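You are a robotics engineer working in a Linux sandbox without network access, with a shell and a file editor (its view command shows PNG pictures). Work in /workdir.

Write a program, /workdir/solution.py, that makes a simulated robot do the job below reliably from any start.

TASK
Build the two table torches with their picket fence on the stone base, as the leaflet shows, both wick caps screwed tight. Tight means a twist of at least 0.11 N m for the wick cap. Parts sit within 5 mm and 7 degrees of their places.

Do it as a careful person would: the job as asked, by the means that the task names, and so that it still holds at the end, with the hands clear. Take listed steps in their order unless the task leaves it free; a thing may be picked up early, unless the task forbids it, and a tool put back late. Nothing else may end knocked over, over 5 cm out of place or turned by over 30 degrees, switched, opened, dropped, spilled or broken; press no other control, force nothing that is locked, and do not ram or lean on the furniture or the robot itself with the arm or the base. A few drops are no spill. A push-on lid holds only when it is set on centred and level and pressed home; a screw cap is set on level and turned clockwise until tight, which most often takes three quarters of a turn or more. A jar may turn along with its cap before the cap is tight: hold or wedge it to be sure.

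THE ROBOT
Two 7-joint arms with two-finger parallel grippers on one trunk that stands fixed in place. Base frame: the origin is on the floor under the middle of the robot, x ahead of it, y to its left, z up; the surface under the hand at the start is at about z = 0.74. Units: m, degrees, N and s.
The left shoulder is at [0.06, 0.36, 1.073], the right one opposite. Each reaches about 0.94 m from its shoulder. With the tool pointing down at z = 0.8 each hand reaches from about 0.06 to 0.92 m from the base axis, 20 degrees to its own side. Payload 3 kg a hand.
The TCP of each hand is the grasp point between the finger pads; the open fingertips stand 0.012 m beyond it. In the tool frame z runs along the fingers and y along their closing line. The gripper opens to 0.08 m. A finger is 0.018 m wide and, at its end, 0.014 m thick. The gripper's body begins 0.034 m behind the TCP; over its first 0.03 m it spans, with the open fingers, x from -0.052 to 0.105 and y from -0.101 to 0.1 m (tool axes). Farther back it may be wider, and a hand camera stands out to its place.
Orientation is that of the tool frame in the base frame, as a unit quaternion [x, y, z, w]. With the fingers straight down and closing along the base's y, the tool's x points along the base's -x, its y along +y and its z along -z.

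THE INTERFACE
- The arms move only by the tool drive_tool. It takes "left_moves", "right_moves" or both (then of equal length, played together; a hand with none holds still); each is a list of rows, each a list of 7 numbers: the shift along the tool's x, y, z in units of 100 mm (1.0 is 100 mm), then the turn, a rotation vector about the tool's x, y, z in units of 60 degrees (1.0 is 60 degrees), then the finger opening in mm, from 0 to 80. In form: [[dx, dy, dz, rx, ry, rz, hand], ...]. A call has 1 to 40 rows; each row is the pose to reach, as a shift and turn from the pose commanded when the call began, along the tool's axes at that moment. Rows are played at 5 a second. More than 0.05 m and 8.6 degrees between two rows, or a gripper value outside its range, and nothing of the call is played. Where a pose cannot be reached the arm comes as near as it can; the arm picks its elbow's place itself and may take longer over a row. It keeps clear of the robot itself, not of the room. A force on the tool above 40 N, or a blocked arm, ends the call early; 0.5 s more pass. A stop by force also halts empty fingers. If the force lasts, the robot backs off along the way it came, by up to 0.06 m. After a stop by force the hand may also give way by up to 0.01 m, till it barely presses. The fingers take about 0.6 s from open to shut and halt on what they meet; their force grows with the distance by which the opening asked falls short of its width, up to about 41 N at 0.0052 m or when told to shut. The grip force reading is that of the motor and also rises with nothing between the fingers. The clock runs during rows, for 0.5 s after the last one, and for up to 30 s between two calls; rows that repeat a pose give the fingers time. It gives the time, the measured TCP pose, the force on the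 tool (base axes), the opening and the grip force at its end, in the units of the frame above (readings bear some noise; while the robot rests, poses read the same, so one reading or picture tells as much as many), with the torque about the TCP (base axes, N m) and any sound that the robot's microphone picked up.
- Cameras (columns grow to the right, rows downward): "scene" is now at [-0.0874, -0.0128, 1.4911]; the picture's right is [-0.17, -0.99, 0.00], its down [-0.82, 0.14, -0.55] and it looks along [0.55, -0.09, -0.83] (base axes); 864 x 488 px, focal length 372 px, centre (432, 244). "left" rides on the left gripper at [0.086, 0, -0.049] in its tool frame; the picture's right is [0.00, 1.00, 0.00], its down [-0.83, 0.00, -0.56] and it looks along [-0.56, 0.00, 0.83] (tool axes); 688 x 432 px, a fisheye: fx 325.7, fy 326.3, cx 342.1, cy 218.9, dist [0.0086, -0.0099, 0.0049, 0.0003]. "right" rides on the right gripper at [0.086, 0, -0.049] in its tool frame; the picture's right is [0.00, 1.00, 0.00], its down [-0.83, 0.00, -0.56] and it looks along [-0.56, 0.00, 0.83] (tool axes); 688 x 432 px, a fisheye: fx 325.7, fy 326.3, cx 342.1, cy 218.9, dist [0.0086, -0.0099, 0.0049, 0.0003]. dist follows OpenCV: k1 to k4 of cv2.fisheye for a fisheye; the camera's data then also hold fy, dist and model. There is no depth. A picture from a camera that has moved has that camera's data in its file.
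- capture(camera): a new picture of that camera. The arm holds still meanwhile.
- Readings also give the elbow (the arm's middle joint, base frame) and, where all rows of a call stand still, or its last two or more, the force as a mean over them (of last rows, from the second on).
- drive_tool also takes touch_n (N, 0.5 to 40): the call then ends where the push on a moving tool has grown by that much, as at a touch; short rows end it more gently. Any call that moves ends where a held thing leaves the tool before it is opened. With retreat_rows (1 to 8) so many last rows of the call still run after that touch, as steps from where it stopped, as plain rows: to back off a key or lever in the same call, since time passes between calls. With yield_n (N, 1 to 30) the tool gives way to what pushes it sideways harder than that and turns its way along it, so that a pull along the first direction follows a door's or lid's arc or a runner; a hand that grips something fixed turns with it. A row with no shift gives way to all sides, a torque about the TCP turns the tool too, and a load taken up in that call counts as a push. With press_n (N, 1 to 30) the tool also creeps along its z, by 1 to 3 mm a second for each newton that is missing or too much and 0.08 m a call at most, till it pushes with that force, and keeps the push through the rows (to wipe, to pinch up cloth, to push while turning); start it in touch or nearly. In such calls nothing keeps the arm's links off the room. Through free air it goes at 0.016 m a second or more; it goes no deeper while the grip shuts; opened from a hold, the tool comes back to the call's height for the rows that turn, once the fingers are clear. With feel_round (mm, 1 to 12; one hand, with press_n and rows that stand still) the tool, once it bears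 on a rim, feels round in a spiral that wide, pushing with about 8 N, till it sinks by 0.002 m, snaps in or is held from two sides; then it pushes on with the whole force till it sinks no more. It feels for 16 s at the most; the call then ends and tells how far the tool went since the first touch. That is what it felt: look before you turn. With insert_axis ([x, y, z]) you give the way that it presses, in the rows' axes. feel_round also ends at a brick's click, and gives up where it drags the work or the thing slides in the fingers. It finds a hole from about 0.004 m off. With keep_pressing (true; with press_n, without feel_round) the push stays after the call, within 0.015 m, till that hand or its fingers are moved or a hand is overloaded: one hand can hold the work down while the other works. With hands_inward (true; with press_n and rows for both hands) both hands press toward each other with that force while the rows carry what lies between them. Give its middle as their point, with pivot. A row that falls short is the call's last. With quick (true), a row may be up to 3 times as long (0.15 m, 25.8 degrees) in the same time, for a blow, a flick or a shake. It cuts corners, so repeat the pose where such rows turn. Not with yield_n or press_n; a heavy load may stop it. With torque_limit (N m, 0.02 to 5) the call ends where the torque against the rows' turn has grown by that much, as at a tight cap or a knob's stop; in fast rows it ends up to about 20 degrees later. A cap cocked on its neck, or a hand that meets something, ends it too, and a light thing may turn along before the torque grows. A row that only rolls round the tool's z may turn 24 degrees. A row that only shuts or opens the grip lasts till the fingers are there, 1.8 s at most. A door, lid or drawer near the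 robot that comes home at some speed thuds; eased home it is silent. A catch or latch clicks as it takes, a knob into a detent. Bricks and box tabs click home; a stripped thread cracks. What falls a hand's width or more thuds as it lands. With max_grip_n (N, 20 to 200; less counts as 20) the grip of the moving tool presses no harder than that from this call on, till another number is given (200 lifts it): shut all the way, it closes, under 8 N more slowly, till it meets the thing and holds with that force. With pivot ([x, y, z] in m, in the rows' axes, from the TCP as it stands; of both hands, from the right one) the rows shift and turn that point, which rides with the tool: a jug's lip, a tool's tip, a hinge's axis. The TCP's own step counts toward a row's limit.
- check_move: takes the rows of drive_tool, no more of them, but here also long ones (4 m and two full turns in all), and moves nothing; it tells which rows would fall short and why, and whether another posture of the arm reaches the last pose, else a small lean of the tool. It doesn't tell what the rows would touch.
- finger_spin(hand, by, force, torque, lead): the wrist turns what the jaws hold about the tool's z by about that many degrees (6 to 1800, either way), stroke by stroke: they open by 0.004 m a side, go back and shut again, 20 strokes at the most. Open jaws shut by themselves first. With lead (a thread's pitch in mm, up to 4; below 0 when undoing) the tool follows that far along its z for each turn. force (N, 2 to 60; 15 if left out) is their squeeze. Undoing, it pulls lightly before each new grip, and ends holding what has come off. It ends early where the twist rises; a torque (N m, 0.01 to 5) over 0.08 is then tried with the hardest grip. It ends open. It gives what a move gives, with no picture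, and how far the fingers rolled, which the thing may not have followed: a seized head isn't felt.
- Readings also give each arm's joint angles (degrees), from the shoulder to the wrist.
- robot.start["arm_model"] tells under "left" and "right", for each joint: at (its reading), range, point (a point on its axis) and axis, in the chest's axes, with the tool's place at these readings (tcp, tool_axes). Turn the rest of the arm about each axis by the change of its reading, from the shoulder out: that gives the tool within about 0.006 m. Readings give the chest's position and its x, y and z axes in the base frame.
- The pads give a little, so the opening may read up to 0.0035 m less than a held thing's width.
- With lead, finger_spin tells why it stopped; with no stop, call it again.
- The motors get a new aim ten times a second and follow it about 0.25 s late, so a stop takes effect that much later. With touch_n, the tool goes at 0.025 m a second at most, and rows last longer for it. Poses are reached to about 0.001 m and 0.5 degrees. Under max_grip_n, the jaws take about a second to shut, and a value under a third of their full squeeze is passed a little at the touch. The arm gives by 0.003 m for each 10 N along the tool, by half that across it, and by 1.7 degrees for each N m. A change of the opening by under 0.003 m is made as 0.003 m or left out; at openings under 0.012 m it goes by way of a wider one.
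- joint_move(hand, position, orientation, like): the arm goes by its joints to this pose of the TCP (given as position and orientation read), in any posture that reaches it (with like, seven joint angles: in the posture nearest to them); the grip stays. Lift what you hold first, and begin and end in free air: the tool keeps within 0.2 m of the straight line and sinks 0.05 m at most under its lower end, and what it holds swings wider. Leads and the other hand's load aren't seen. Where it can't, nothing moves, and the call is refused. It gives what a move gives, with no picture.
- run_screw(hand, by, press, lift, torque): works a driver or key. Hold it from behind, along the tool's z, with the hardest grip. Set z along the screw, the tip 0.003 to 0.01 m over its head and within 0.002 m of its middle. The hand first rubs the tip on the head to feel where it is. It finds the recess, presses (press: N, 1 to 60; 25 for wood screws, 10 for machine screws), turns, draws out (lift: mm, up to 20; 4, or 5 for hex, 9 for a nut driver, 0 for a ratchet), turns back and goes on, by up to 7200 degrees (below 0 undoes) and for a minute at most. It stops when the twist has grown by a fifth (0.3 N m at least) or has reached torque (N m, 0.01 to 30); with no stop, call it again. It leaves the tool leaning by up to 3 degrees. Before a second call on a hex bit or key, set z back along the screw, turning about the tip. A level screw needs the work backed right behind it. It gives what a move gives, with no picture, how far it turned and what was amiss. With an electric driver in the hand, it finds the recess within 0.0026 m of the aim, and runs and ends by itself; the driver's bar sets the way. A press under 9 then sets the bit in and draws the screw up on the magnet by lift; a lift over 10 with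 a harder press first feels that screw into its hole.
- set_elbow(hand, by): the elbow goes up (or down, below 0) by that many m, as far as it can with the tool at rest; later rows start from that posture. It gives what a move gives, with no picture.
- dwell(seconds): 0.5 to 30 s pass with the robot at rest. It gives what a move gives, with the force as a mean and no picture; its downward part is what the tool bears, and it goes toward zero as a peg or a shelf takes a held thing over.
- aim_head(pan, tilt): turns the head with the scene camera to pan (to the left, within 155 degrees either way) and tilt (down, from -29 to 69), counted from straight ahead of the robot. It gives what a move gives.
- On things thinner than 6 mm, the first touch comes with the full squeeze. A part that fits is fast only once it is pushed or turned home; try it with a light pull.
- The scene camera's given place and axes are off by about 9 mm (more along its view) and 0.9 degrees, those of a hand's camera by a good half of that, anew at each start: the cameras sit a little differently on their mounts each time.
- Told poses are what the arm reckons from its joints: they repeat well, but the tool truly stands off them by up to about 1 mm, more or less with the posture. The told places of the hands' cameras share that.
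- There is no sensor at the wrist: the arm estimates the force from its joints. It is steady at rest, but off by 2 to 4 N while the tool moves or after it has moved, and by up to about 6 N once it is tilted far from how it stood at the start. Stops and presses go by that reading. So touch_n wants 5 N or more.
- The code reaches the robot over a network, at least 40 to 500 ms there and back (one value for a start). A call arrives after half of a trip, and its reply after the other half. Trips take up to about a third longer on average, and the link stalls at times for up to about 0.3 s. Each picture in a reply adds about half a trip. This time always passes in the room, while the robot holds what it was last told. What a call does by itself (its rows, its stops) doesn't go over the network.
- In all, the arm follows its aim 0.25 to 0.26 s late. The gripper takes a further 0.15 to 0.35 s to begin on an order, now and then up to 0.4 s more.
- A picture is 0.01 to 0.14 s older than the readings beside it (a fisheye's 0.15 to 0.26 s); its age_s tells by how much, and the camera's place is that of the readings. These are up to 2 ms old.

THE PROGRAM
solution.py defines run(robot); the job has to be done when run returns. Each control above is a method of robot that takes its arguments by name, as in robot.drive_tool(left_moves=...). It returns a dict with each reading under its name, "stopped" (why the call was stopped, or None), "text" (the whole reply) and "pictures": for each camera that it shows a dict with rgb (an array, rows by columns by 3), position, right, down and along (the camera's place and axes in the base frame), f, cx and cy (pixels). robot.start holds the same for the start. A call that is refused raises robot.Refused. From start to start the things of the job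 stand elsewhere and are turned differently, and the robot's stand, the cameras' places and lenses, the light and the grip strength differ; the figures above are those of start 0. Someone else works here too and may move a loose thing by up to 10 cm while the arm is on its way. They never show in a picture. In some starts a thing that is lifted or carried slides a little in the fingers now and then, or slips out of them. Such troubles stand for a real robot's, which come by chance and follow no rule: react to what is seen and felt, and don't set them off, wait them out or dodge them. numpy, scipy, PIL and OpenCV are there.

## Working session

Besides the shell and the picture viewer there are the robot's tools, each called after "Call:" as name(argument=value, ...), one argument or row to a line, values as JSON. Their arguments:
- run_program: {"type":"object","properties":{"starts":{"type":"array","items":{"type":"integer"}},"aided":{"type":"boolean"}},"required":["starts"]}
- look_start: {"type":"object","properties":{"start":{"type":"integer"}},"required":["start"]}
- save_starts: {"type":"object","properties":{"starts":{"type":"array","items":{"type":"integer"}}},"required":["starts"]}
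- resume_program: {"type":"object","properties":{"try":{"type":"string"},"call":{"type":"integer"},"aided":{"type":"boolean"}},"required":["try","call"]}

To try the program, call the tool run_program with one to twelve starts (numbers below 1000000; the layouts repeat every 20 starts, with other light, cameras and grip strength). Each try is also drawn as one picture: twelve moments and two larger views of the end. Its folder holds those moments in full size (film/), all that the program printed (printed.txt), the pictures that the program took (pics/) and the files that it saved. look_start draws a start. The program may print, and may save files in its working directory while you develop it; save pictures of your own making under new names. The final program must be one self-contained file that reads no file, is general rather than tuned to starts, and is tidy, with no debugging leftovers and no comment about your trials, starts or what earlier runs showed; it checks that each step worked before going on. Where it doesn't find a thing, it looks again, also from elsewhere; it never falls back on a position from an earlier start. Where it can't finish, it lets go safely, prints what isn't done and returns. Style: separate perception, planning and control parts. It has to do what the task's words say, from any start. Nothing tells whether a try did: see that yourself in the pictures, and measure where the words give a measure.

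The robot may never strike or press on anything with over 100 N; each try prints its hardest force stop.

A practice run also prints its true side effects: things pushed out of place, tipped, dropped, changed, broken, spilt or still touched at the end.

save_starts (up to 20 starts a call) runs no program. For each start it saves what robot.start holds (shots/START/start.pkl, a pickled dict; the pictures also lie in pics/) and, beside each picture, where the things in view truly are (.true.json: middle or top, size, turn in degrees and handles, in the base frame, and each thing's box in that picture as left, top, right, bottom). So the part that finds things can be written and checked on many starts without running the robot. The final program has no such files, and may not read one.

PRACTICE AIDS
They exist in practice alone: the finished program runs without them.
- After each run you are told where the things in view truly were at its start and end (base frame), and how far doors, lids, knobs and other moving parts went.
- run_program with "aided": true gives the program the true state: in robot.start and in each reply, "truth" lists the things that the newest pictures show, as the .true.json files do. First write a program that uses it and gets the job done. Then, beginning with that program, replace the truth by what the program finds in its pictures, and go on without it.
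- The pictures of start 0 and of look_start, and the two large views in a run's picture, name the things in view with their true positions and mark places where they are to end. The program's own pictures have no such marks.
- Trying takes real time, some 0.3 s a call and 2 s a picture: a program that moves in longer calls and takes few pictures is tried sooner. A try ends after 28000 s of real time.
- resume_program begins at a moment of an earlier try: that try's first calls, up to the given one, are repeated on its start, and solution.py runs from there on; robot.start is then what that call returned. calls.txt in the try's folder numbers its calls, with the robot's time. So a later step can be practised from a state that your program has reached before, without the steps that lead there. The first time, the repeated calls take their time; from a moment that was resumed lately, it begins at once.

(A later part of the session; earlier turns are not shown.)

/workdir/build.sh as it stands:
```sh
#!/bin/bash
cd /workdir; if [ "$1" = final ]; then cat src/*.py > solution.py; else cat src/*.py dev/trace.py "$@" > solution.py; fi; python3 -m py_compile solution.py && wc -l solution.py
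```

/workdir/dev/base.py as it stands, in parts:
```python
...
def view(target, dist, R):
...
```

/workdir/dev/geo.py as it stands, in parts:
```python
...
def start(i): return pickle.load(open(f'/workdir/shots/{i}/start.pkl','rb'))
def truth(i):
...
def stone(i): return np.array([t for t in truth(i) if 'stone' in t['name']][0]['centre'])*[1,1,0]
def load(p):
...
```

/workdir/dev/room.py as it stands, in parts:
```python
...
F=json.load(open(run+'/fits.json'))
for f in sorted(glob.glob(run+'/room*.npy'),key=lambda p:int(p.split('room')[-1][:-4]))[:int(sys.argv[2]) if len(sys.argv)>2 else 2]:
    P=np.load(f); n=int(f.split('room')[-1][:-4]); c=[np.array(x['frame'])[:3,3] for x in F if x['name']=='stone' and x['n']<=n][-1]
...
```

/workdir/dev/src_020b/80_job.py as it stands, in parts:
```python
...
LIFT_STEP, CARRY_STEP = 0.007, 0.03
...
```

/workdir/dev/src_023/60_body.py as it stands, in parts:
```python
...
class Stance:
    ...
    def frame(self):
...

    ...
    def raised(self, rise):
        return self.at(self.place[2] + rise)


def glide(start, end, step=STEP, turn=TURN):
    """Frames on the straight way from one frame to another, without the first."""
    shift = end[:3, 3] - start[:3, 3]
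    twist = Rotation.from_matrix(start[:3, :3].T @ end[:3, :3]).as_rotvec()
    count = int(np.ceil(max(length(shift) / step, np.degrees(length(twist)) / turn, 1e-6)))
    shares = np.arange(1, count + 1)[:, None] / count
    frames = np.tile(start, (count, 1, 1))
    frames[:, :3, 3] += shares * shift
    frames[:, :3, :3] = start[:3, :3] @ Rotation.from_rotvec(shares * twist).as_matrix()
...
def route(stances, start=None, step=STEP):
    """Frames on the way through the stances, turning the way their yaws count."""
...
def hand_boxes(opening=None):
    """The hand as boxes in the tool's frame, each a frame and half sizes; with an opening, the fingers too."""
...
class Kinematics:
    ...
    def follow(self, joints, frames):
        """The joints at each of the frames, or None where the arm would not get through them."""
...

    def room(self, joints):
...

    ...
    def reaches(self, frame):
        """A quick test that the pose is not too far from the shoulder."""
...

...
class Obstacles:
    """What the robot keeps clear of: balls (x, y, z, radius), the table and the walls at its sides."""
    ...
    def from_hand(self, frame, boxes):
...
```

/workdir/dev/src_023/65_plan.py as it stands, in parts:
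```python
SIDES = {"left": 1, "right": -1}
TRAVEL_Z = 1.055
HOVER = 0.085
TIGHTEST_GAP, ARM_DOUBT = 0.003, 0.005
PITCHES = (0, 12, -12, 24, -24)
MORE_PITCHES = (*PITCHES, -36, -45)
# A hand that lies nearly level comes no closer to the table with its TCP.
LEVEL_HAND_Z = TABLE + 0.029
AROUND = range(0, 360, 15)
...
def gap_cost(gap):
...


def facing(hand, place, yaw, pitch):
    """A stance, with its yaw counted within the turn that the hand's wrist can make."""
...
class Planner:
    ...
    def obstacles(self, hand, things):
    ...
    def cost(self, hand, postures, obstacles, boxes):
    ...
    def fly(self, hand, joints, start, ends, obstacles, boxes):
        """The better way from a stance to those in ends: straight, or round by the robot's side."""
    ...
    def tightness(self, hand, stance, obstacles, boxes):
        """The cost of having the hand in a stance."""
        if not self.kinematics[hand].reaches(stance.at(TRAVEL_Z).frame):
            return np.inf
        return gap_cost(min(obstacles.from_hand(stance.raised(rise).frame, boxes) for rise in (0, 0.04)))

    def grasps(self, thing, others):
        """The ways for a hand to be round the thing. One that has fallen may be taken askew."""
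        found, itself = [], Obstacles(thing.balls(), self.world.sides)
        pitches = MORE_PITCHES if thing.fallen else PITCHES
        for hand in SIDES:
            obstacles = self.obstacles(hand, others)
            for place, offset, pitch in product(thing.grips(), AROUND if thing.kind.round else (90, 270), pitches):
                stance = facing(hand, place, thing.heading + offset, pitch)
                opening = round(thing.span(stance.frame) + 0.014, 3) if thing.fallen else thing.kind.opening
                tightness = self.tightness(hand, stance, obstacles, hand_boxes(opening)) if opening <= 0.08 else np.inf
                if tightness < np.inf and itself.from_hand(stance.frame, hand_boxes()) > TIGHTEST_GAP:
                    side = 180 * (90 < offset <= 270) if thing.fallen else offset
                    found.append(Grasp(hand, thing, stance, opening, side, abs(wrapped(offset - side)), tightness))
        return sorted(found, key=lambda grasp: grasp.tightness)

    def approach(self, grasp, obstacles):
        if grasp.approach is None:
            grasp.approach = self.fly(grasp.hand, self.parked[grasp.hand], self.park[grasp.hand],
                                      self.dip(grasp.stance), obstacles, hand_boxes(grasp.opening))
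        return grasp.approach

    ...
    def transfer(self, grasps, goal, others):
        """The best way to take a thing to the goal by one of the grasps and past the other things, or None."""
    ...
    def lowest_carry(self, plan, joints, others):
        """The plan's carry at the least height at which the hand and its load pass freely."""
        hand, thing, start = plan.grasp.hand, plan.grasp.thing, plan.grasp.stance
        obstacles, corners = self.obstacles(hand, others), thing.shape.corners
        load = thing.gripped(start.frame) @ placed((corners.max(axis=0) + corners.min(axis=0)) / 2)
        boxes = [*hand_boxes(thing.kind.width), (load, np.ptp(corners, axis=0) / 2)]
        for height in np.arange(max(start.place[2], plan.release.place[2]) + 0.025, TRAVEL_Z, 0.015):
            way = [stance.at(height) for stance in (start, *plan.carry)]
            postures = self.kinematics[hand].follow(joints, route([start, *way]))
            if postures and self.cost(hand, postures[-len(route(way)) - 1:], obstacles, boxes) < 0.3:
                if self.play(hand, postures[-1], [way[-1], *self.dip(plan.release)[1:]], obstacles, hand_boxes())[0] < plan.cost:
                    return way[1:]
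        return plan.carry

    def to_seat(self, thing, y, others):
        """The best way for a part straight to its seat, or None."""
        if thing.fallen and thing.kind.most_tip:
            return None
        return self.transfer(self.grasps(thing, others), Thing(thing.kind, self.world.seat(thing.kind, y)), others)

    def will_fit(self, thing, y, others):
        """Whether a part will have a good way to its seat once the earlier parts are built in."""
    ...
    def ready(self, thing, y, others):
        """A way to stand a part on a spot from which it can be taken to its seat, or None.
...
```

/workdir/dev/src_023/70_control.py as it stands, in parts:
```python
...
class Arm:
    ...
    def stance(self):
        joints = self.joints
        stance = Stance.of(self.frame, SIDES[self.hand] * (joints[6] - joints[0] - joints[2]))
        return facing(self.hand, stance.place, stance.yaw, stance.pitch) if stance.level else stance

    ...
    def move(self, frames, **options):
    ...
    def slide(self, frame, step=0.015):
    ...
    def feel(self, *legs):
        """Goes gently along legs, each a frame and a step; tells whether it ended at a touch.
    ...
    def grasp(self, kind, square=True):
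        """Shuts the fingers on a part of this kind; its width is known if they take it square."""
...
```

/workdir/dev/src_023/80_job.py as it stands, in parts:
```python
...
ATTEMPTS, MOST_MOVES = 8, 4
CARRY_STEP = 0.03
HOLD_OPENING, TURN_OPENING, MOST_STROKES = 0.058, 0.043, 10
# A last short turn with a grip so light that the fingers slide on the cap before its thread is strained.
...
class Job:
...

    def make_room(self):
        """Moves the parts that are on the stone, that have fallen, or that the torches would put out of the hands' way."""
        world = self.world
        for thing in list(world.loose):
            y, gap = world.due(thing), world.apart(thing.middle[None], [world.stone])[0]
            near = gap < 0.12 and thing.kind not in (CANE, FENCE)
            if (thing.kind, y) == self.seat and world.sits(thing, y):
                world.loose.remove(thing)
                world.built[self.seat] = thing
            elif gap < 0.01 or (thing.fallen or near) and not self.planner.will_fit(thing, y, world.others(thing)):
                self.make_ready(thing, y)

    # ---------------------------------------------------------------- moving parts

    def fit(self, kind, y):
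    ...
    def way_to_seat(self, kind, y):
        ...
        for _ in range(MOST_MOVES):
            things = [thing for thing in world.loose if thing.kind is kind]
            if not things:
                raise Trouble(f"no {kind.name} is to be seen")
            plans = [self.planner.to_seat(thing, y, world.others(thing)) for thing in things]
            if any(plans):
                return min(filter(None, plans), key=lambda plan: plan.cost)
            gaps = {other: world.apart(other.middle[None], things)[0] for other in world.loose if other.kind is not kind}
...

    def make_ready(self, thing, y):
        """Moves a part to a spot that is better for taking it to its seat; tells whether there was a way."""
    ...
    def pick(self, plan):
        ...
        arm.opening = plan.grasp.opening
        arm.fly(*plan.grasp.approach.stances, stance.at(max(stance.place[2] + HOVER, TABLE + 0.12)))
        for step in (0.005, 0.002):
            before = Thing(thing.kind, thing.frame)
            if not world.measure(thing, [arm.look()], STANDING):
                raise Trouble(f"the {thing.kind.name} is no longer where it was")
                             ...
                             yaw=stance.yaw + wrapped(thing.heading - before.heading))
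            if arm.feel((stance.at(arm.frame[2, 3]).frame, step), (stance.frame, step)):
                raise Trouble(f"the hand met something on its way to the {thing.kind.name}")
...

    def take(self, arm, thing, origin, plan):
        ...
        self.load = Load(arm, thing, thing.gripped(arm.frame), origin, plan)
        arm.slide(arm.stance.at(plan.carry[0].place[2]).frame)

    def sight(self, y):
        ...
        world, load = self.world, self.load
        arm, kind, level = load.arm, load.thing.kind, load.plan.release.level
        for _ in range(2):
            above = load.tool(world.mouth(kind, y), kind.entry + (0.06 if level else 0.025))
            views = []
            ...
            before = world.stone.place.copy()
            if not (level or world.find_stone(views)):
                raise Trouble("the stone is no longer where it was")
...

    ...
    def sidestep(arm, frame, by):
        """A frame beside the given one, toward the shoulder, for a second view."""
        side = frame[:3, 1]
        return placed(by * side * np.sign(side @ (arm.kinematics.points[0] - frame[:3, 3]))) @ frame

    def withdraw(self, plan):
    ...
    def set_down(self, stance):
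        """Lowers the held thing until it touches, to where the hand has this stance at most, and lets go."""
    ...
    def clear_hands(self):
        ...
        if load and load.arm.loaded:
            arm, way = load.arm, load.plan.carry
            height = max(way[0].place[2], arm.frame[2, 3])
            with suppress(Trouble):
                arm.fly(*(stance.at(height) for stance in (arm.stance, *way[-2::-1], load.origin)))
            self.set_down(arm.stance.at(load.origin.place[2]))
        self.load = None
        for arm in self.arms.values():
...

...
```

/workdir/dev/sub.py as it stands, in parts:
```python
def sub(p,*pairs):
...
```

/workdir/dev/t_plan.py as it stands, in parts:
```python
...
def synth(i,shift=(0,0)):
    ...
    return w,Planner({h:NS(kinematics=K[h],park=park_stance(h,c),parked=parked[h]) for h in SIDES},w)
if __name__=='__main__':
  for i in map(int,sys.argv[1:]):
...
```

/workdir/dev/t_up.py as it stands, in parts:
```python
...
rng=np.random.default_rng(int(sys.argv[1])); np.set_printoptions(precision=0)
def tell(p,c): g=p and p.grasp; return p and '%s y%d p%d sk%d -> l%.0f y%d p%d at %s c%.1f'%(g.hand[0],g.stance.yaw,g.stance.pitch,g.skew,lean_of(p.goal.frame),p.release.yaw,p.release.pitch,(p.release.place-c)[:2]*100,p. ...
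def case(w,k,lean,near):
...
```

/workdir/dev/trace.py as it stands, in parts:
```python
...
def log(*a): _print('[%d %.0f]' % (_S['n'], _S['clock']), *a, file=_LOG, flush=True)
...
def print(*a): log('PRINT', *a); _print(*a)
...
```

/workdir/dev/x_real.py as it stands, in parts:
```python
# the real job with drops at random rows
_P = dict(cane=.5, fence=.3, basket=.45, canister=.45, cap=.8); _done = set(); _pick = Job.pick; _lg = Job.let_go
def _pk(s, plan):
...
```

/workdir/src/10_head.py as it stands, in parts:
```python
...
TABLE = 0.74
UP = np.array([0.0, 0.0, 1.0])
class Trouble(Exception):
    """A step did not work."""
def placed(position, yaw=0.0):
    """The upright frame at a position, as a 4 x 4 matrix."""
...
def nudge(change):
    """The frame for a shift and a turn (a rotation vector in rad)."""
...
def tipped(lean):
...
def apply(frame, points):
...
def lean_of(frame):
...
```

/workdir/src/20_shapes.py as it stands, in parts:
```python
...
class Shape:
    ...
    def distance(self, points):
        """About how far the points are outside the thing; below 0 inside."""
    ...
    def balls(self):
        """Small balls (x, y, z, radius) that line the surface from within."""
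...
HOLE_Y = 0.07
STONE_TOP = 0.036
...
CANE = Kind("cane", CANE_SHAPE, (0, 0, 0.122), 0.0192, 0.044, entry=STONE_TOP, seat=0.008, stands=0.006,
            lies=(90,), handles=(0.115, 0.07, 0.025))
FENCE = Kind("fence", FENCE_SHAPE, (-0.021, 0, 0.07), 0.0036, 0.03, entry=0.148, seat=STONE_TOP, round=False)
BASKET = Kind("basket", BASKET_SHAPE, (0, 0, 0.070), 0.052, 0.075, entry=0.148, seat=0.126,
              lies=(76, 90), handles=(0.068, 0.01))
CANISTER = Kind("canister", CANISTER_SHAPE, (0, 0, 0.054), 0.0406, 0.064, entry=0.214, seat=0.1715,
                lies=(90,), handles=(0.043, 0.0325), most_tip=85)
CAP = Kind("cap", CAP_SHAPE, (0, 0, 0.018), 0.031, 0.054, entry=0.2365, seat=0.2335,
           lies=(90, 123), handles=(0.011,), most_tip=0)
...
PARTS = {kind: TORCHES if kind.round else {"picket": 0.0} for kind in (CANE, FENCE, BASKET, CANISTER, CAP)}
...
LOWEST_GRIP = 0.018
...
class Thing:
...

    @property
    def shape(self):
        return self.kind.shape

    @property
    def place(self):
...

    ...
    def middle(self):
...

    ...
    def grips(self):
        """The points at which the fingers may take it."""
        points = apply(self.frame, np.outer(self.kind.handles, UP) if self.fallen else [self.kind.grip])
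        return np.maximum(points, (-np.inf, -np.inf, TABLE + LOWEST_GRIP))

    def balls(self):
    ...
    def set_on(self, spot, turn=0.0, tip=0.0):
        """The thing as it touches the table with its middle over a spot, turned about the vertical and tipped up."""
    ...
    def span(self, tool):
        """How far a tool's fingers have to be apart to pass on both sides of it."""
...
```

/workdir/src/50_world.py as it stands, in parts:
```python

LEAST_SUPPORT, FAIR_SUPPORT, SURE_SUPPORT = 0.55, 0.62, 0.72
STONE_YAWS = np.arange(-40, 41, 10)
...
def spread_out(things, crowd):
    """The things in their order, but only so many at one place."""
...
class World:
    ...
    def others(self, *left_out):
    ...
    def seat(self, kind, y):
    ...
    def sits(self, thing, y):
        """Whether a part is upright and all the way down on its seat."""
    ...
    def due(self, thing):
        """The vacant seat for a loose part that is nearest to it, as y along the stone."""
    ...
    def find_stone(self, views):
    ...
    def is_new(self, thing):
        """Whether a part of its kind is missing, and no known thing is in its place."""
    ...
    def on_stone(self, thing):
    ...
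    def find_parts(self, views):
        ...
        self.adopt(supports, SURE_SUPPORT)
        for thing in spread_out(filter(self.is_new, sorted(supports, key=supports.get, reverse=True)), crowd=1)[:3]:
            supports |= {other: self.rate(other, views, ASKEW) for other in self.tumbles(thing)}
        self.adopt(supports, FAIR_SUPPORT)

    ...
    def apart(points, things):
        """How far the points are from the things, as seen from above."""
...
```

```bash
cd /workdir/dev; python3 - <<'EOF'
from sub import sub
sub('src/50_world.py',
("""LEAST_SUPPORT, FAIR_SUPPORT, SURE_SUPPORT = 0.55, 0.62, 0.72""","""# The share of a thing's outline that lies on edges in the pictures.
FAINT_SUPPORT, LEAST_SUPPORT, FAIR_SUPPORT, SURE_SUPPORT = 0.38, 0.55, 0.62, 0.72"""),
("""        for thing in spread_out(filter(self.is_new, sorted(supports, key=supports.get, reverse=True)), crowd=1)[:3]:
""","""        hints = [thing for thing in supports if supports[thing] >= FAINT_SUPPORT and self.is_new(thing)]
        for thing in spread_out(sorted(hints, key=supports.get, reverse=True), crowd=1)[:3]:
"""))
sub('src/80_job.py',
(("    def make_room(self):","    # ---------------------------------------------------------------- moving"),
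'''    def make_room(self):
        """Moves the parts that are on the stone, that have fallen, or that the torches would put out of the hands' way."""
        world = self.world
        for thing in list(world.loose):
            y = world.due(thing)
            near = world.apart(thing.middle[None], [world.stone])[0] < 0.12 and thing.kind not in (CANE, FENCE)
            if self.seat and thing.kind is self.seat[0] and world.on_stone(thing):
                if y == self.seat[1] and world.sits(thing, y):
                    world.loose.remove(thing)
                    world.built[self.seat] = thing
            elif world.on_stone(thing) or (thing.fallen or near) and not self.planner.will_fit(thing, y, world.others(thing)):
                self.make_ready(thing, y)

'''),
("""            things = [thing for thing in world.loose if thing.kind is kind]
            if not things:
                raise Trouble(f"no {kind.name} is to be seen")
            plans = [self.planner.to_seat(thing, y, world.others(thing)) for thing in things]
""","""            things = [thing for thing in world.loose if thing.kind is kind]
            if not things:
                raise Trouble(f"no {kind.name} is to be seen")
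            things = list(filter(world.on_stone, things)) or things
            plans = [self.planner.to_seat(thing, y, world.others(thing)) for thing in things]
"""))
EOF
cat > t_reach.py <<'EOF'
# t_reach.py seed layouts : share of dropped parts for which no grasp can be approached
from t_plan import *
import lib, collections
rng=np.random.default_rng(int(sys.argv[1])); np.set_printoptions(precision=0)
def real_room(i):
    for r in sorted(glob.glob('/workdir/runs/02[0-9]*'),reverse=True):
        R=sorted(glob.glob(r+'/room*.npy'),key=lambda p:int(p.split('room')[1][:-4]))
        if int(r.split('start')[1])%20==i and R: return np.load(R[0]).astype(float)
def dropped(w,k):
    c=w.stone.place; two=[t for t in w.loose if t.kind is k]; rng.shuffle(two); old=two[0]; order=list(PARTS); j=order.index(k); second=rng.random()<.5
    y=-HOLE_Y if second else HOLE_Y
    built=[w.stone]+[Thing(q,w.seat(q,a)) for q in order[:j] for a in PARTS[q].values()]+[Thing(k,w.seat(k,HOLE_Y))]*second
    loose=[t for t in w.loose if order.index(t.kind)>j]+[two[1]]*(not second)
    u=np.clip(rng.uniform(-.6,1.2),0,1); lean=0 if rng.random()<.5 else rng.choice(k.lies)
    for n in range(300):
        at=old.place[:2]+u*(w.seat(k,y)[:2,3]-old.place[:2])+rng.normal(size=2)*((.045 if lean else .02)+n*.0005)
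        th=Thing(k,tipped(lean)).set_on(at,rng.uniform(-180,180))
        if w.on_stone(th):
            if np.abs((th.middle-c)[:2]/[.05,.115]).max()>1: continue
            th.frame[2,3]+=STONE_TOP+.001
        B=th.balls()
        if min(o.shape.distance(apply(np.linalg.inv(o.frame),B[:,:3])).min() for o in built+loose)>.0 and cdist(B[:,:2],w.room[w.room[:,2]<.8,:2]).min()>.003 and th.middle[0]>c[0]-.18: break
    return th,built,loose,y
def ok(pl,th,others):
    ob={h:pl.obstacles(h,others) for h in SIDES}
    return any(pl.approach(g,ob[g.hand]).cost<np.inf for g in pl.grasps(th,others))
if __name__=='__main__':
  N=collections.Counter()
  for i in map(int,sys.argv[2:]):
    w,pl=synth(i); c=w.stone.place; true=w.room; room=real_room(i)
    if room is None: continue
    for k in (CANE,BASKET,BASKET,CANISTER,CANISTER,CAP,CAP)*2:
        w.room=room; th,built,loose,y=dropped(w,k); N['all']+=1
        if ok(pl,th,built): continue
        N['none']+=1; P=lib.PITCHES; lib.PITCHES=MORE_PITCHES; a=ok(pl,th,built); w.room=true; b=ok(pl,th,built); lib.PITCHES=P; N['pitch']+=a; N['true']+=b
        print(i,c[0].round(2),k.name,'l%.0f h%.0f z%.0f'%(lean_of(th.frame),th.heading,th.lowest*1000),(th.middle-c)[:2]*100,'pitch'*a,'true'*b,flush=True)
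  print(N)
EOF
(python3 t_reach.py 1 0 1 3 4 5 6 7 > /tmp/a1.txt &); time python3 t_reach.py 2 9 10 12 13 15 17 18; sleep 15; cat /tmp/a1.txt
```

```text
9 0.5 cap l90 h-82 z37 [-4. -7.]  
9 0.5 cap l0 h0 z0 [14. -1.]  
9 0.5 cane l90 h161 z37 [ 1. -8.]  
9 0.5 canister l90 h-109 z0 [ 9. -6.]  
10 0.5 canister l90 h164 z37 [  2. -11.]  
10 0.5 cap l0 h0 z37 [-4. -6.]  
13 0.55 basket l76 h-75 z37 [4. 8.]  
13 0.55 canister l0 h0 z37 [ 5. -6.]  
13 0.55 cane l90 h-77 z37 [5. 1.]  
13 0.55 cap l0 h0 z37 [-5. -6.]  
15 0.55 canister l0 h0 z37 [  4. -11.]  
15 0.55 cane l90 h-89 z0 [ 7. 10.]  
15 0.55 basket l90 h75 z37 [ 4. -6.]  
17 0.5 cap l0 h0 z0 [  5. -17.]  
17 0.5 cap l90 h68 z37 [-4. -2.]  
17 0.5 cap l0 h0 z37 [5. 5.]  
18 0.75 cane l90 h-7 z0 [ 7. 16.]  
18 0.75 cap l0 h0 z37 [-5.  4.]  
18 0.75 basket l76 h-47 z0 [11. 10.]  
18 0.75 cap l123 h-2 z37 [-5. -8.]  
Counter({'all': 98, 'none': 20, 'pitch': 0, 'true': 0})
0 0.45 cane l90 h76 z0 [ 1. 36.]  true
0 0.45 canister l90 h40 z37 [  1. -10.]  
0 0.45 canister l0 h0 z37 [  5. -10.]  
0 0.45 canister l90 h-89 z37 [-4. -9.]  
0 0.45 cap l0 h0 z37 [-4. -4.]  
0 0.45 cap l90 h12 z0 [ -3. -14.]  
1 0.45 cap l0 h0 z37 [ -5. -10.]  
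3 0.5 canister l0 h0 z37 [ -5. -10.]  
3 0.5 cap l0 h0 z37 [-0. 11.]  
3 0.5 basket l90 h-89 z37 [5. 4.]  
4 0.6 cane l90 h28 z37 [2. 5.]  
4 0.6 canister l90 h80 z0 [19.  5.]  
5 0.45 cap l0 h0 z37 [ 4. -5.]  
5 0.45 cap l90 h42 z0 [ 12. -12.]  
5 0.45 cap l123 h148 z37 [4. 7.]  
7 0.55 cane l90 h-40 z37 [-3. -6.]  
7 0.55 basket l90 h-142 z0 [11. 11.]  true
7 0.55 canister l90 h51 z0 [12. -9.]  
7 0.55 cap l123 h-82 z37 [3. 5.]  
7 0.55 cap l0 h0 z37 [-4.  1.] pitch true
7 0.55 cane l90 h-72 z0 [ 5. 32.]  true
7 0.55 canister l90 h-6 z37 [ 0. 11.]  
7 0.55 cap l0 h0 z37 [ -4. -10.]  
Counter({'all': 98, 'none': 23, 'true': 4, 'pitch': 1})
real	2m27.904s
user	2m18.460s
sys	0m0.112s
```

```bash
cd /workdir/dev; python3 - <<'EOF'
import glob,re,json,numpy as np
from geo import truth
for r in sorted(glob.glob('/workdir/runs/01[6-9]*')+glob.glob('/workdir/runs/02[0-3]*')):
    try: L=open(r+'/log.txt').read().split('\n')
    except: continue
    c=np.array([t for t in truth(int(r.split('start')[1])%20) if 'stone' in t['name']][0]['centre'])*1000
    for i,l in enumerate(L):
        if 'left the tool' in l and 'PRINT' not in l and ' p=' in l:
            P=lambda l:np.array(re.search(r'p=\[([^]]*)\]',l)[1].split(),float); T=lambda l:int(l.split()[1][:-1]); W=lambda l:float(re.search(r' w=(\S+)',l)[1])
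            M=[q for q in L[:i] if ' p=' in q and q.split()[2]==l.split()[2]]
            j=len(M)-1
            while j>0 and W(M[j-1])<W(M[j])+3: j-=1
            print(r[-12:],'w%.0f'%W(M[j]),'from',((P(M[j])-[c[0],c[1],740])/10).round(),'at',((P(l)-[c[0],c[1],740])/10).round(),'after %ds'%(T(l)-T(M[j])),'calls',len(M)-j)
EOF
```

```text
s/017_start0 w19 from [-5. 24. 13.] at [-5. 24. 16.] after 2s calls 1
s/017_start0 w19 from [-5. 31. 13.] at [-5. 28. 32.] after 4s calls 2
s/017_start0 w4 from [-15.   8.   7.] at [-15.   8.  26.] after 3s calls 2
s/018_start3 w19 from [ 3. 21. 13.] at [ 3. 20. 16.] after 4s calls 3
s/018_start3 w41 from [-11. -20.   6.] at [-11. -19.  10.] after 5s calls 4
020_start100 w52 from [ 9. 24.  7.] at [ 5. 11. 32.] after 10s calls 2
020_start100 w41 from [ 10. -23.   5.] at [ 10. -28.   9.] after 13s calls 3
020_start109 w19 from [-1. 26. 13.] at [ 0. -7. 32.] after 9s calls 2
020_start109 w31 from [16. 12.  2.] at [16. 12. 24.] after 6s calls 1
s/021_start1 w52 from [-3. 40.  7.] at [-3. 40. 18.] after 2s calls 1
s/021_start1 w41 from [-14. -21.   5.] at [-14. -21.  12.] after 1s calls 1
022_start203 w52 from [-10.  20.   7.] at [-10.  20.  16.] after 2s calls 1
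022_start204 w41 from [ 15. -37.   5.] at [ 15. -37.  13.] after 1s calls 1
022_start204 w40 from [ 11. -43.   2.] at [ 12. -36.   6.] after 18s calls 4
022_start204 w31 from [-11. -34.   2.] at [ -5. -10.  28.] after 7s calls 2
022_start204 w32 from [ -2. -25.   2.] at [ -5. -27.   6.] after 9s calls 3
022_start215 w41 from [ -9. -40.   5.] at [ -9. -40.  25.] after 3s calls 1
```

```bash
cd /workdir/dev; cat > t_x.py <<'EOF'
from t_reach import *
def static(pl,th,others,pitches,roll=0,zup=0):
    itself=Obstacles(th.balls(),pl.world.sides); C=[]
    for hand in SIDES:
        ob=pl.obstacles(hand,others)
        for place,off,pitch in product(th.grips(),AROUND,pitches):
          for r in {roll,-roll}:
            s=facing(hand,place+zup*UP,th.heading+off,pitch); F=s.frame@nudge(np.radians([0,0,0,r,0,0]))
            if not pl.kinematics[hand].reaches(F): continue
            op=round(th.span(F)+.014,3)
            if op>.08: continue
            g=ob.from_hand(F,hand_boxes(op))
            if g>.003 and itself.from_hand(F,hand_boxes())>.003: C.append((g,hand,s,F,op,ob))
    C.sort(key=lambda c:-c[0])
    for g,hand,s,F,op,ob in C[:25]:
        K=pl.kinematics[hand]; B=placed(-.05*F[:3,2])@F; A=B.copy(); A[2,3]=TRAVEL_Z
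        fr=route([pl.park[hand],replace(s,place=A[:3,3])]); n=len(fr); fr+=glide(fr[-1],A)+glide(A,B)+glide(B,F,.02); q=K.follow(pl.parked[hand],fr)
        if q and pl.cost(hand,q[n:],ob,hand_boxes(op))<np.inf: return '%s y%d p%d'%(hand[0],s.yaw,s.pitch)
    return 'n%d'%len(C)
N=collections.Counter()
for i in map(int,sys.argv[2:]):
    w,pl=synth(i); c=w.stone.place; room=real_room(i)
    if room is None: continue
    for k in (CANE,BASKET,BASKET,CANISTER,CANISTER,CAP,CAP)*2:
        w.room=room; th,built,loose,y=dropped(w,k)
        if ok(pl,th,built): continue
        R=[static(pl,th,built,(24,12,0,-12,-24,-36,-45)),static(pl,th,built,(36,48,60,-57,-69,-81,-90)),static(pl,th,built,(24,12,0,-12,-24,-36,-45),20),static(pl,th,built,(36,24,12,0,-12,-24,-36,-45,-57,-69,-81),0,.012)]
        for j,r in enumerate(R): N[j]+=r[0]!='n'
        N['all']+=1; N['any']+=any(r[0]!='n' for r in R)
        print(i,k.name,'l%.0f h%.0f z%.0f'%(lean_of(th.frame),th.heading,th.lowest*1000),(th.middle-c)[:2]*100,*R,sep=' | ',flush=True)
print(N)
EOF
(python3 t_x.py 1 0 1 3 4 5 6 7 > /tmp/a1.txt &); time python3 t_x.py 2 9 10 12 13 15 17 18; sleep 30; cat /tmp/a1.txt
```

```text
9 | cap | l90 h-82 z37 | [-4. -7.] | n0 | l y-171 p-81 | n0 | l y-171 p-81
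9 | cap | l0 h0 z0 | [14. -1.] | n18 | n0 | n0 | n32
9 | cane | l90 h161 z37 | [ 1. -8.] | n0 | n0 | r y205 p-12 | l y-184 p-69
9 | canister | l90 h-109 z0 | [ 9. -6.] | n0 | n0 | n0 | n0
10 | canister | l90 h164 z37 | [  2. -11.] | r y133 p24 | n4 | r y-16 p-24 | n14
10 | cap | l0 h0 z37 | [-4. -6.] | n0 | l y-180 p-81 | n0 | l y-180 p-81
13 | basket | l76 h-75 z37 | [4. 8.] | n0 | n0 | l y-60 p-24 | n0
13 | canister | l0 h0 z37 | [ 5. -6.] | n0 | l y-150 p36 | n9 | l y-150 p36
13 | cane | l90 h-77 z37 | [5. 1.] | n0 | n0 | l y-122 p0 | l y-122 p0
13 | cap | l0 h0 z37 | [-5. -6.] | n0 | l y-180 p-81 | n0 | l y-180 p-81
15 | canister | l0 h0 z37 | [  4. -11.] | r y135 p24 | r y120 p48 | r y-90 p-36 | r y-75 p-69
15 | cane | l90 h-89 z0 | [ 7. 10.] | n0 | n0 | n0 | l y91 p0
15 | basket | l90 h75 z37 | [ 4. -6.] | n0 | n0 | l y74 p0 | n0
17 | cap | l0 h0 z0 | [  5. -17.] | n0 | n0 | n0 | r y-15 p0
17 | cap | l90 h68 z37 | [-4. -2.] | n0 | n0 | n0 | n0
17 | cap | l0 h0 z37 | [5. 5.] | n6 | n12 | n4 | l y-195 p24
18 | cane | l90 h-7 z0 | [ 7. 16.] | n1 | n0 | n0 | n14
18 | cap | l0 h0 z37 | [-5.  4.] | n0 | l y-180 p-81 | n0 | l y-180 p-81
18 | basket | l76 h-47 z0 | [11. 10.] | n0 | n0 | n0 | n0
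18 | cap | l123 h-2 z37 | [-5. -8.] | n0 | l y-167 p-81 | n0 | l y-167 p-69
Counter({'all': 20, 'any': 15, 3: 12, 1: 7, 2: 6, 0: 2})
0 | cane | l90 h76 z0 | [ 1. 36.] | n0 | n0 | n0 | n11
0 | canister | l90 h40 z37 | [  1. -10.] | n0 | n3 | n0 | n0
0 | canister | l0 h0 z37 | [  5. -10.] | n4 | r y-90 p-90 | r y-105 p-45 | r y-90 p-81
0 | canister | l90 h-89 z37 | [-4. -9.] | n0 | l y-178 p-90 | n0 | n0
0 | cap | l0 h0 z37 | [-4. -4.] | n0 | n0 | n0 | n0
0 | cap | l90 h12 z0 | [ -3. -14.] | n2 | n0 | n0 | n2
1 | cap | l0 h0 z37 | [ -5. -10.] | n0 | l y-180 p-81 | r y-105 p-36 | l y-150 p-69
3 | canister | l0 h0 z37 | [ -5. -10.] | l y30 p24 | l y-150 p-81 | r y-90 p-36 | l y-150 p-69
3 | cap | l0 h0 z37 | [-0. 11.] | n0 | n0 | l y45 p-36 | n1
3 | basket | l90 h-89 z37 | [5. 4.] | n0 | n0 | l y-88 p0 | n0
4 | cane | l90 h28 z37 | [2. 5.] | n0 | n0 | l y27 p0 | l y-182 p12
4 | canister | l90 h80 z0 | [19.  5.] | n47 | n0 | n0 | n74
5 | cap | l0 h0 z37 | [ 4. -5.] | n0 | n10 | n0 | r y195 p36
5 | cap | l90 h42 z0 | [ 12. -12.] | n6 | n0 | n0 | r y11 p12
5 | cap | l123 h148 z37 | [4. 7.] | n0 | n0 | n0 | n6
7 | cane | l90 h-40 z37 | [-3. -6.] | n0 | n0 | r y94 p0 | l y4 p12
7 | basket | l90 h-142 z0 | [11. 11.] | n41 | n0 | n0 | n57
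7 | canister | l90 h51 z0 | [12. -9.] | n67 | n0 | n0 | n84
7 | cap | l123 h-82 z37 | [3. 5.] | n0 | n0 | n0 | n0
7 | cap | l0 h0 z37 | [-4.  1.] | l y-180 p-36 | l y-180 p-69 | n0 | l y-180 p-81
7 | cane | l90 h-72 z0 | [ 5. 32.] | n1 | n0 | n0 | n1
7 | canister | l90 h-6 z37 | [ 0. 11.] | n0 | n0 | n0 | n0
7 | cap | l0 h0 z37 | [ -4. -10.] | n0 | l y-135 p-81 | r y-90 p-45 | l y-150 p-69
Counter({'all': 23, 'any': 12, 3: 9, 2: 8, 1: 6, 0: 2})
real	2m41.842s
user	2m32.467s
sys	0m0.134s
```

```bash
cd /workdir/dev; python3 - <<'EOF'
from sub import sub
sub('src/20_shapes.py',
("""        return np.maximum(points, (-np.inf, -np.inf, TABLE + LOWEST_GRIP))""",
 """        return np.maximum(points, (-np.inf, -np.inf, TABLE + self.lowest + LOWEST_GRIP))"""))
sub('src/60_body.py',
("""    @property
    def level(self):
        return abs(self.pitch) > 70

""","""    @property
    def steep(self):
        return abs(self.pitch) > 30

"""),
("""        return self.at(self.place[2] + rise)
""","""        return self.at(self.place[2] + rise)

    def hover(self):
        \"\"\"Where the hand looks at a thing before it comes round it in this stance.\"\"\"
        back = replace(self, place=self.place - 0.06 * self.steep * self.frame[:3, 2])
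        return back.at(max(self.place[2] + 0.085, TABLE + 0.12))

    def way_out(self, height):
        \"\"\"The stances through which a thing that is taken in this one is lifted to a height.\"\"\"
        return [self.raised(0.02), self.hover().at(self.place[2] + 0.025)] * self.steep + [self.hover().at(height)]
"""))
sub('src/65_plan.py',
("HOVER = 0.085\n",""),
("""PITCHES = (0, 12, -12, 24, -24)
MORE_PITCHES = (*PITCHES, -36, -45)
""","""# The hand's pitches for a standing part, for a fallen one, and for one under the torches.
PITCHES = (0, 12, -12, 24, -24)
MORE_PITCHES = (*PITCHES, -36, -45)
ALL_PITCHES = (*MORE_PITCHES, 36, -57, -69, -81)
"""),
("""        pitches = MORE_PITCHES if thing.fallen else PITCHES
""","""        pitches = ALL_PITCHES if self.world.on_stone(thing) else MORE_PITCHES if thing.fallen else PITCHES
"""),
("""        return gap_cost(min(obstacles.from_hand(stance.raised(rise).frame, boxes) for rise in (0, 0.04)))""",
 """        return gap_cost(min(obstacles.from_hand(stance.raised(rise).frame, boxes) for rise in (0, 0.02)))"""),
("""            grasp.approach = self.fly(grasp.hand, self.parked[grasp.hand], self.park[grasp.hand],
                                      self.dip(grasp.stance), obstacles, hand_boxes(grasp.opening))
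""","""            hand, stance, hover = grasp.hand, grasp.stance, grasp.stance.hover()
            dip = [hover.at(TRAVEL_Z), hover, stance.raised(0.015), stance, *stance.way_out(TRAVEL_Z)]
            grasp.approach = self.fly(hand, self.parked[hand], self.park[hand], dip, obstacles, hand_boxes(grasp.opening))
"""),
("""            way = [stance.at(height) for stance in (start, *plan.carry)]
            postures = self.kinematics[hand].follow(joints, route([start, *way]))
""","""            way = [stance.at(height) for stance in (start.hover(), *plan.carry)]
            postures = self.kinematics[hand].follow(joints, route([start, *start.way_out(height), *way[1:]]))
"""),
("""        return self.transfer(self.grasps(thing, others), Thing(thing.kind, self.world.seat(thing.kind, y)), others)
""","""        grasps = [grasp for grasp in self.grasps(thing, others) if not (grasp.stance.steep and thing.kind.most_tip)]
        return self.transfer(grasps, Thing(thing.kind, self.world.seat(thing.kind, y)), others)
"""))
sub('src/70_control.py',
("if stance.level else stance","if abs(stance.pitch) > 70 else stance"))
sub('src/80_job.py',
("""stance.at(max(stance.place[2] + HOVER, TABLE + 0.12)))""","""stance.hover())"""),
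("""            before = Thing(thing.kind, thing.frame)
""","""            before, short = Thing(thing.kind, thing.frame), arm.frame[:3, 3] - stance.place
"""),
("""            if arm.feel((stance.at(arm.frame[2, 3]).frame, step), (stance.frame, step)):""",
 """            if arm.feel((placed(short) @ stance.frame, step), (stance.frame, step)):"""),
("""        arm.slide(arm.stance.at(plan.carry[0].place[2]).frame)
""","""        arm.move(route([arm.stance, *arm.stance.way_out(plan.carry[0].place[2])], arm.frame, LIFT_STEP))
"""),
("CARRY_STEP = 0.03\n","LIFT_STEP, CARRY_STEP = 0.015, 0.03\n"),
("arm, kind, level = load.arm, load.thing.kind, load.plan.release.level","arm, kind, steep = load.arm, load.thing.kind, load.plan.release.steep"),
("(0.06 if level else 0.025)","(0.06 if steep else 0.025)"),
("if not (level or world.find_stone(views)):","if not (steep or world.find_stone(views)):"),
('''        """A frame beside the given one, toward the shoulder, for a second view."""
        side = frame[:3, 1]
        return placed(by * side * np.sign(side @ (arm.kinematics.points[0] - frame[:3, 3]))) @ frame
''','''        """A frame beside the given one for a second view: toward the shoulder, and back if the camera is on top."""
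        toward = np.sign(frame[:3, 1] @ (arm.kinematics.points[0] - frame[:3, 3]))
        return frame @ placed((0, by * toward, -0.09 * (frame[2, 0] > 0.5)))
'''),
("""            arm, way = load.arm, load.plan.carry
            height = max(way[0].place[2], arm.frame[2, 3])
            with suppress(Trouble):
                arm.fly(*(stance.at(height) for stance in (arm.stance, *way[-2::-1], load.origin)))
            self.set_down(arm.stance.at(load.origin.place[2]))
""","""            arm, way = load.arm, load.plan.carry
            height = max(way[0].place[2], arm.frame[2, 3])
            with suppress(Trouble):
                arm.fly(*(stance.at(height) for stance in (arm.stance, *way[-2::-1])), *load.origin.way_out(height)[::-1])
            self.set_down(arm.stance.at(load.origin.place[2]))
"""))
EOF
grep -n "level" ../src/*.py | cut -c1-140; (python3 t_reach.py 1 0 1 3 4 5 6 7 > /tmp/a1.txt &); time python3 t_reach.py 2 9 10 12 13 15 17 18; sleep 15; cat /tmp/a1.txt
```

```text
../src/30_view.py:92:        level = length(colour[:, 4:] + colour[:, :-4]) / 2
../src/30_view.py:93:        return change / np.sqrt(level + 30) * self.shows(spots[:, 2:-2])
../src/35_fit.py:67:    slack tells how far off the guess may be: shifts along and turns about level axes at its foot.
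../src/40_search.py:42:        levels = np.flatnonzero(self.heights < foot + shape.height + 0.015)
../src/40_search.py:43:        z, x, y = np.meshgrid(self.heights[levels] - foot, steps, steps, indexing="ij")
../src/40_search.py:51:            for k in levels:
../src/65_plan.py:8:# A hand that lies nearly level comes no closer to the table with its TCP.
../src/65_plan.py:16:# Bearings at which a level hand can take a canister, each with a posture of the arm near it.
../src/65_plan.py:79:    """How one hand holds a canister, lying level, while the other turns its cap from above."""
9 0.5 cap l0 h0 z0 [14. -1.]  
9 0.5 canister l90 h-109 z0 [ 9. -6.]  
10 0.5 canister l90 h164 z37 [  2. -11.]  
12 0.5 cap l90 h7 z0 [10. -1.]  
13 0.55 basket l76 h-75 z37 [4. 8.]  
13 0.55 canister l0 h0 z37 [ 5. -6.]  
15 0.55 cane l90 h-89 z0 [ 7. 10.]  
15 0.55 basket l90 h75 z37 [ 4. -6.]  
17 0.5 cap l0 h0 z0 [  5. -17.]  
17 0.5 cap l90 h68 z37 [-4. -2.]  
17 0.5 cap l0 h0 z37 [5. 5.]  
18 0.75 cane l90 h-7 z0 [ 7. 16.]  
18 0.75 basket l76 h-47 z0 [11. 10.]  
Counter({'all': 98, 'none': 13, 'pitch': 0, 'true': 0})
0 0.45 cane l90 h76 z0 [ 1. 36.]  true
0 0.45 canister l90 h40 z37 [  1. -10.]  
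0 0.45 canister l90 h-89 z37 [-4. -9.]  
0 0.45 cap l0 h0 z37 [-4. -4.]  
0 0.45 cap l90 h12 z0 [ -3. -14.]  
3 0.5 cap l0 h0 z37 [-0. 11.]  
3 0.5 basket l90 h-89 z37 [5. 4.]  
4 0.6 canister l90 h80 z0 [19.  5.]  
5 0.45 cap l0 h0 z37 [ 4. -5.]  
5 0.45 cap l90 h42 z0 [ 12. -12.]  
5 0.45 cap l123 h148 z37 [4. 7.]  
7 0.55 basket l90 h-142 z0 [11. 11.]  true
7 0.55 canister l90 h51 z0 [12. -9.]  
7 0.55 cap l123 h-82 z37 [3. 5.]  
7 0.55 cane l90 h-72 z0 [ 5. 32.]  true
7 0.55 canister l90 h-6 z37 [ 0. 11.]  
Counter({'all': 98, 'none': 16, 'true': 3, 'pitch': 0})
real	2m50.302s
user	2m39.874s
sys	0m0.197s
```

```bash
cd /workdir/dev; cat > t_x.py <<'EOF'
from t_reach import *
from t_up import tell
for i in map(int,sys.argv[2:]):
    w,pl=synth(i); c=w.stone.place; w.room=real_room(i)
    for k,lean,at,z in ((CAP,90,None,0),(CAP,123,None,0),(CAP,90,None,0),(CAP,0,(-.043,-.06),.036),(CANISTER,0,(-.045,-.1),.036),(CANE,90,(.03,.0),.036),(CANE,0,(0,-.05),.036)):
        th,built,loose,y=dropped(w,k)
        spot=c[:2]+at if at else th.middle if not w.on_stone(th) else c[:2]+(-.1,-.2)
        th=Thing(k,tipped(lean)).set_on(spot,rng.uniform(-180,180) if k is not CANE else 5); th.frame[2,3]+=z
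        t=time.time(); p=pl.to_seat(th,y,built+loose); q=p or pl.ready(th,y,built+loose)
        print(i,k.name,lean,(th.middle-c)[:2]*100,round(th.heading),'seat' if p else 'ready',tell(q,c),'%.0fs'%(time.time()-t),q and pl.lowest_carry(q,pl.kinematics[q.grasp.hand].follow(pl.parked[q.grasp.hand],route([pl.park[q.grasp.hand],*q.grasp.approach.stances,q.grasp.stance.hover(),q.grasp.stance]))[-1],built+loose)[0].place[2].round(3),flush=True)
EOF
(python3 t_x.py 1 0 1 3 > /tmp/a1.txt 2>&1 &); time python3 t_x.py 2 10 13 18; sleep 25; cat /tmp/a1.txt
```

```text
10 cap 90 [-10. -20.] 51 seat r y51 p12 sk0 -> l0 y-75 p-78 at [-0. -7.] c2.0 2s 1.01
10 cap 123 [-10. -20.] 161 ready r y160 p0 sk0 -> l123 y160 p0 at [-10. -30.] c1.7 27s 0.783
10 cap 90 [ -4. -18.] -108 seat r y72 p0 sk0 -> l0 y75 p90 at [ 0. -7.] c2.2 2s 1.055
10 cap 0 [-4. -6.] 0 seat r y180 p-69 sk0 -> l0 y-60 p-69 at [ 0. -7.] c7.5 2s 1.046
10 canister 0 [ -4. -10.] 0 ready r y195 p-69 sk0 -> l0 y75 p-69 at [ -2. -42.] c5.6 15s 0.9
10 cane 90 [3. 0.] -85 ready r y95 p0 sk0 -> l180 y45 p-90 at [-12. -22.] c3.7 8s 0.94
10 cane 0 [ 0. -5.] 0 seat r y0 p0 sk0 -> l0 y0 p0 at [ 0. -7.] c0.4 2s 0.923
13 cap 90 [ 10. -16.] 16 seat r y15 p0 sk0 -> l0 y-120 p-90 at [ 0. -7.] c4.2 2s 1.039
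13 cap 123 [-10. -20.] -72 seat r y107 p-36 sk0 -> l0 y75 p87 at [ 0. -7.] c4.7 1s 1.023
13 cap 90 [ -2. -19.] -177 ready r y32 p0 sk30 -> l90 y2 p0 at [ -2. -26.] c2.0 20s 0.873
13 cap 0 [-4. -6.] 0 seat r y180 p-69 sk0 -> l0 y150 p-69 at [0. 7.] c7.4 2s 1.016
13 canister 0 [ -5. -10.] 0 ready r y45 p36 sk0 -> l0 y30 p36 at [  6. -29.] c4.7 6s 0.855
13 cane 90 [3. 0.] -85 ready r y95 p0 sk0 -> l180 y120 p-90 at [-10. -41.] c4.1 13s 0.925
13 cane 0 [ 0. -5.] 0 seat r y0 p0 sk0 -> l0 y0 p0 at [ 0. -7.] c0.4 2s 0.923
18 cap 90 [-10. -20.] 51 seat r y50 p12 sk0 -> l0 y-105 p-78 at [ 0. -7.] c2.0 1s 1.01
18 cap 123 [ -1. -16.] 18 ready r y77 p0 sk60 -> l123 y17 p0 at [ -1. -26.] c3.1 6s 0.933
18 cap 90 [-10. -20.] 151 seat r y-29 p-12 sk0 -> l0 y60 p78 at [ 0. -7.] c2.3 1s 1.039
18 cap 0 [-4. -6.] 0 seat r y180 p-69 sk0 -> l0 y180 p-69 at [ 0. -7.] c7.5 1s 1.016
18 canister 0 [ -5. -10.] 0 ready r y30 p36 sk0 -> l0 y0 p36 at [  6. -29.] c4.3 4s 0.855
18 cane 90 [ 3. -0.] -85 ready r y80 p12 sk15 -> l180 y135 p-78 at [ 12. -21.] c7.5 4s 0.925
18 cane 0 [ 0. -5.] 0 seat r y0 p0 sk0 -> l0 y0 p0 at [ 0. -7.] c0.5 1s 0.923
0 cap 90 [ -5. -37.] -123 seat r y42 p-12 sk15 -> l0 y0 p78 at [0. 7.] c1.3 1s 1.054
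0 cap 123 [ -2. -15.] -107 ready r y73 p12 sk0 -> l123 y118 p12 at [ -1. -26.] c2.2 34s 0.813
0 cap 90 [ -9. -40.] 83 seat r y-81 p-24 sk15 -> l0 y-15 p66 at [ 0. -7.] c3.3 2s 1.055
0 cap 0 [-4. -6.] 0 seat l y-180 p-69 sk0 -> l0 y-180 p-69 at [0. 7.] c7.5 2s 1.016
0 canister 0 [ -4. -10.] 0 ready l y15 p36 sk0 -> l0 y-30 p36 at [-12. -24.] c5.2 13s 0.855
0 cane 90 [ 3. -0.] -85 ready r y95 p0 sk0 -> l180 y90 p-90 at [  0. -21.] c3.6 9s 0.91
0 cane 0 [ 0. -5.] 0 seat r y0 p0 sk0 -> l0 y0 p0 at [0. 7.] c0.4 1s 0.923
1 cap 90 [-8. -7.] 28 ready None 2s None
1 cap 123 [-18. -20.] 27 seat l y-167 p-45 sk15 -> l0 y-60 p78 at [-0.  7.] c3.9 2s 1.023
1 cap 90 [ -7. -14.] -176 seat r y19 p0 sk15 -> l0 y75 p90 at [-0. -7.] c3.4 1s 1.055
1 cap 0 [-4. -6.] 0 seat r y180 p-69 sk0 -> l0 y-45 p-69 at [ 0. -7.] c7.5 2s 1.046
1 canister 0 [ -4. -10.] 0 ready l y-165 p-69 sk0 -> l0 y-210 p-69 at [-10. -30.] c5.6 14s 0.855
1 cane 90 [3. 0.] -85 ready r y95 p0 sk0 -> l180 y120 p-90 at [  2. -38.] c4.5 21s 0.91
1 cane 0 [ 0. -5.] 0 seat r y0 p0 sk0 -> l0 y0 p0 at [0. 7.] c0.4 2s 0.923
3 cap 90 [-17. -24.] -159 seat r y21 p-45 sk0 -> l0 y0 p45 at [0. 7.] c2.0 2s 1.024
3 cap 123 [ -2. -41.] -133 seat r y47 p-45 sk0 -> l0 y0 p78 at [-0.  7.] c2.4 1s 1.023
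3 cap 90 [ -1. -39.] -111 seat r y69 p-12 sk0 -> l0 y0 p78 at [0. 7.] c1.8 1s 1.024
3 cap 0 [-4. -6.] 0 seat r y180 p-69 sk0 -> l0 y-45 p-69 at [ 0. -7.] c7.7 2s 1.046
3 canister 0 [ -4. -10.] 0 ready r y45 p36 sk0 -> l0 y30 p36 at [  3. -25.] c4.7 7s 0.855
3 cane 90 [ 3. -0.] -85 ready r y95 p0 sk0 -> l180 y120 p-90 at [ 11. -24.] c3.7 7s 0.925
3 cane 0 [ 0. -5.] 0 seat r y0 p0 sk0 -> l0 y0 p0 at [ 0. -7.] c0.4 2s 0.923
real	2m6.315s
user	2m1.376s
sys	0m0.145s
```

```bash
cd /workdir; sed -i 's/^_P = dict(cane=.5, fence=.3, basket=.45, canister=.45, cap=.8)/_P = dict(cane=.2, fence=.2, basket=.25, canister=.3, cap=1.0)/' dev/x_real.py; ./build.sh dev/x_hook.py dev/x_real.py
```

```text
1948 solution.py
```

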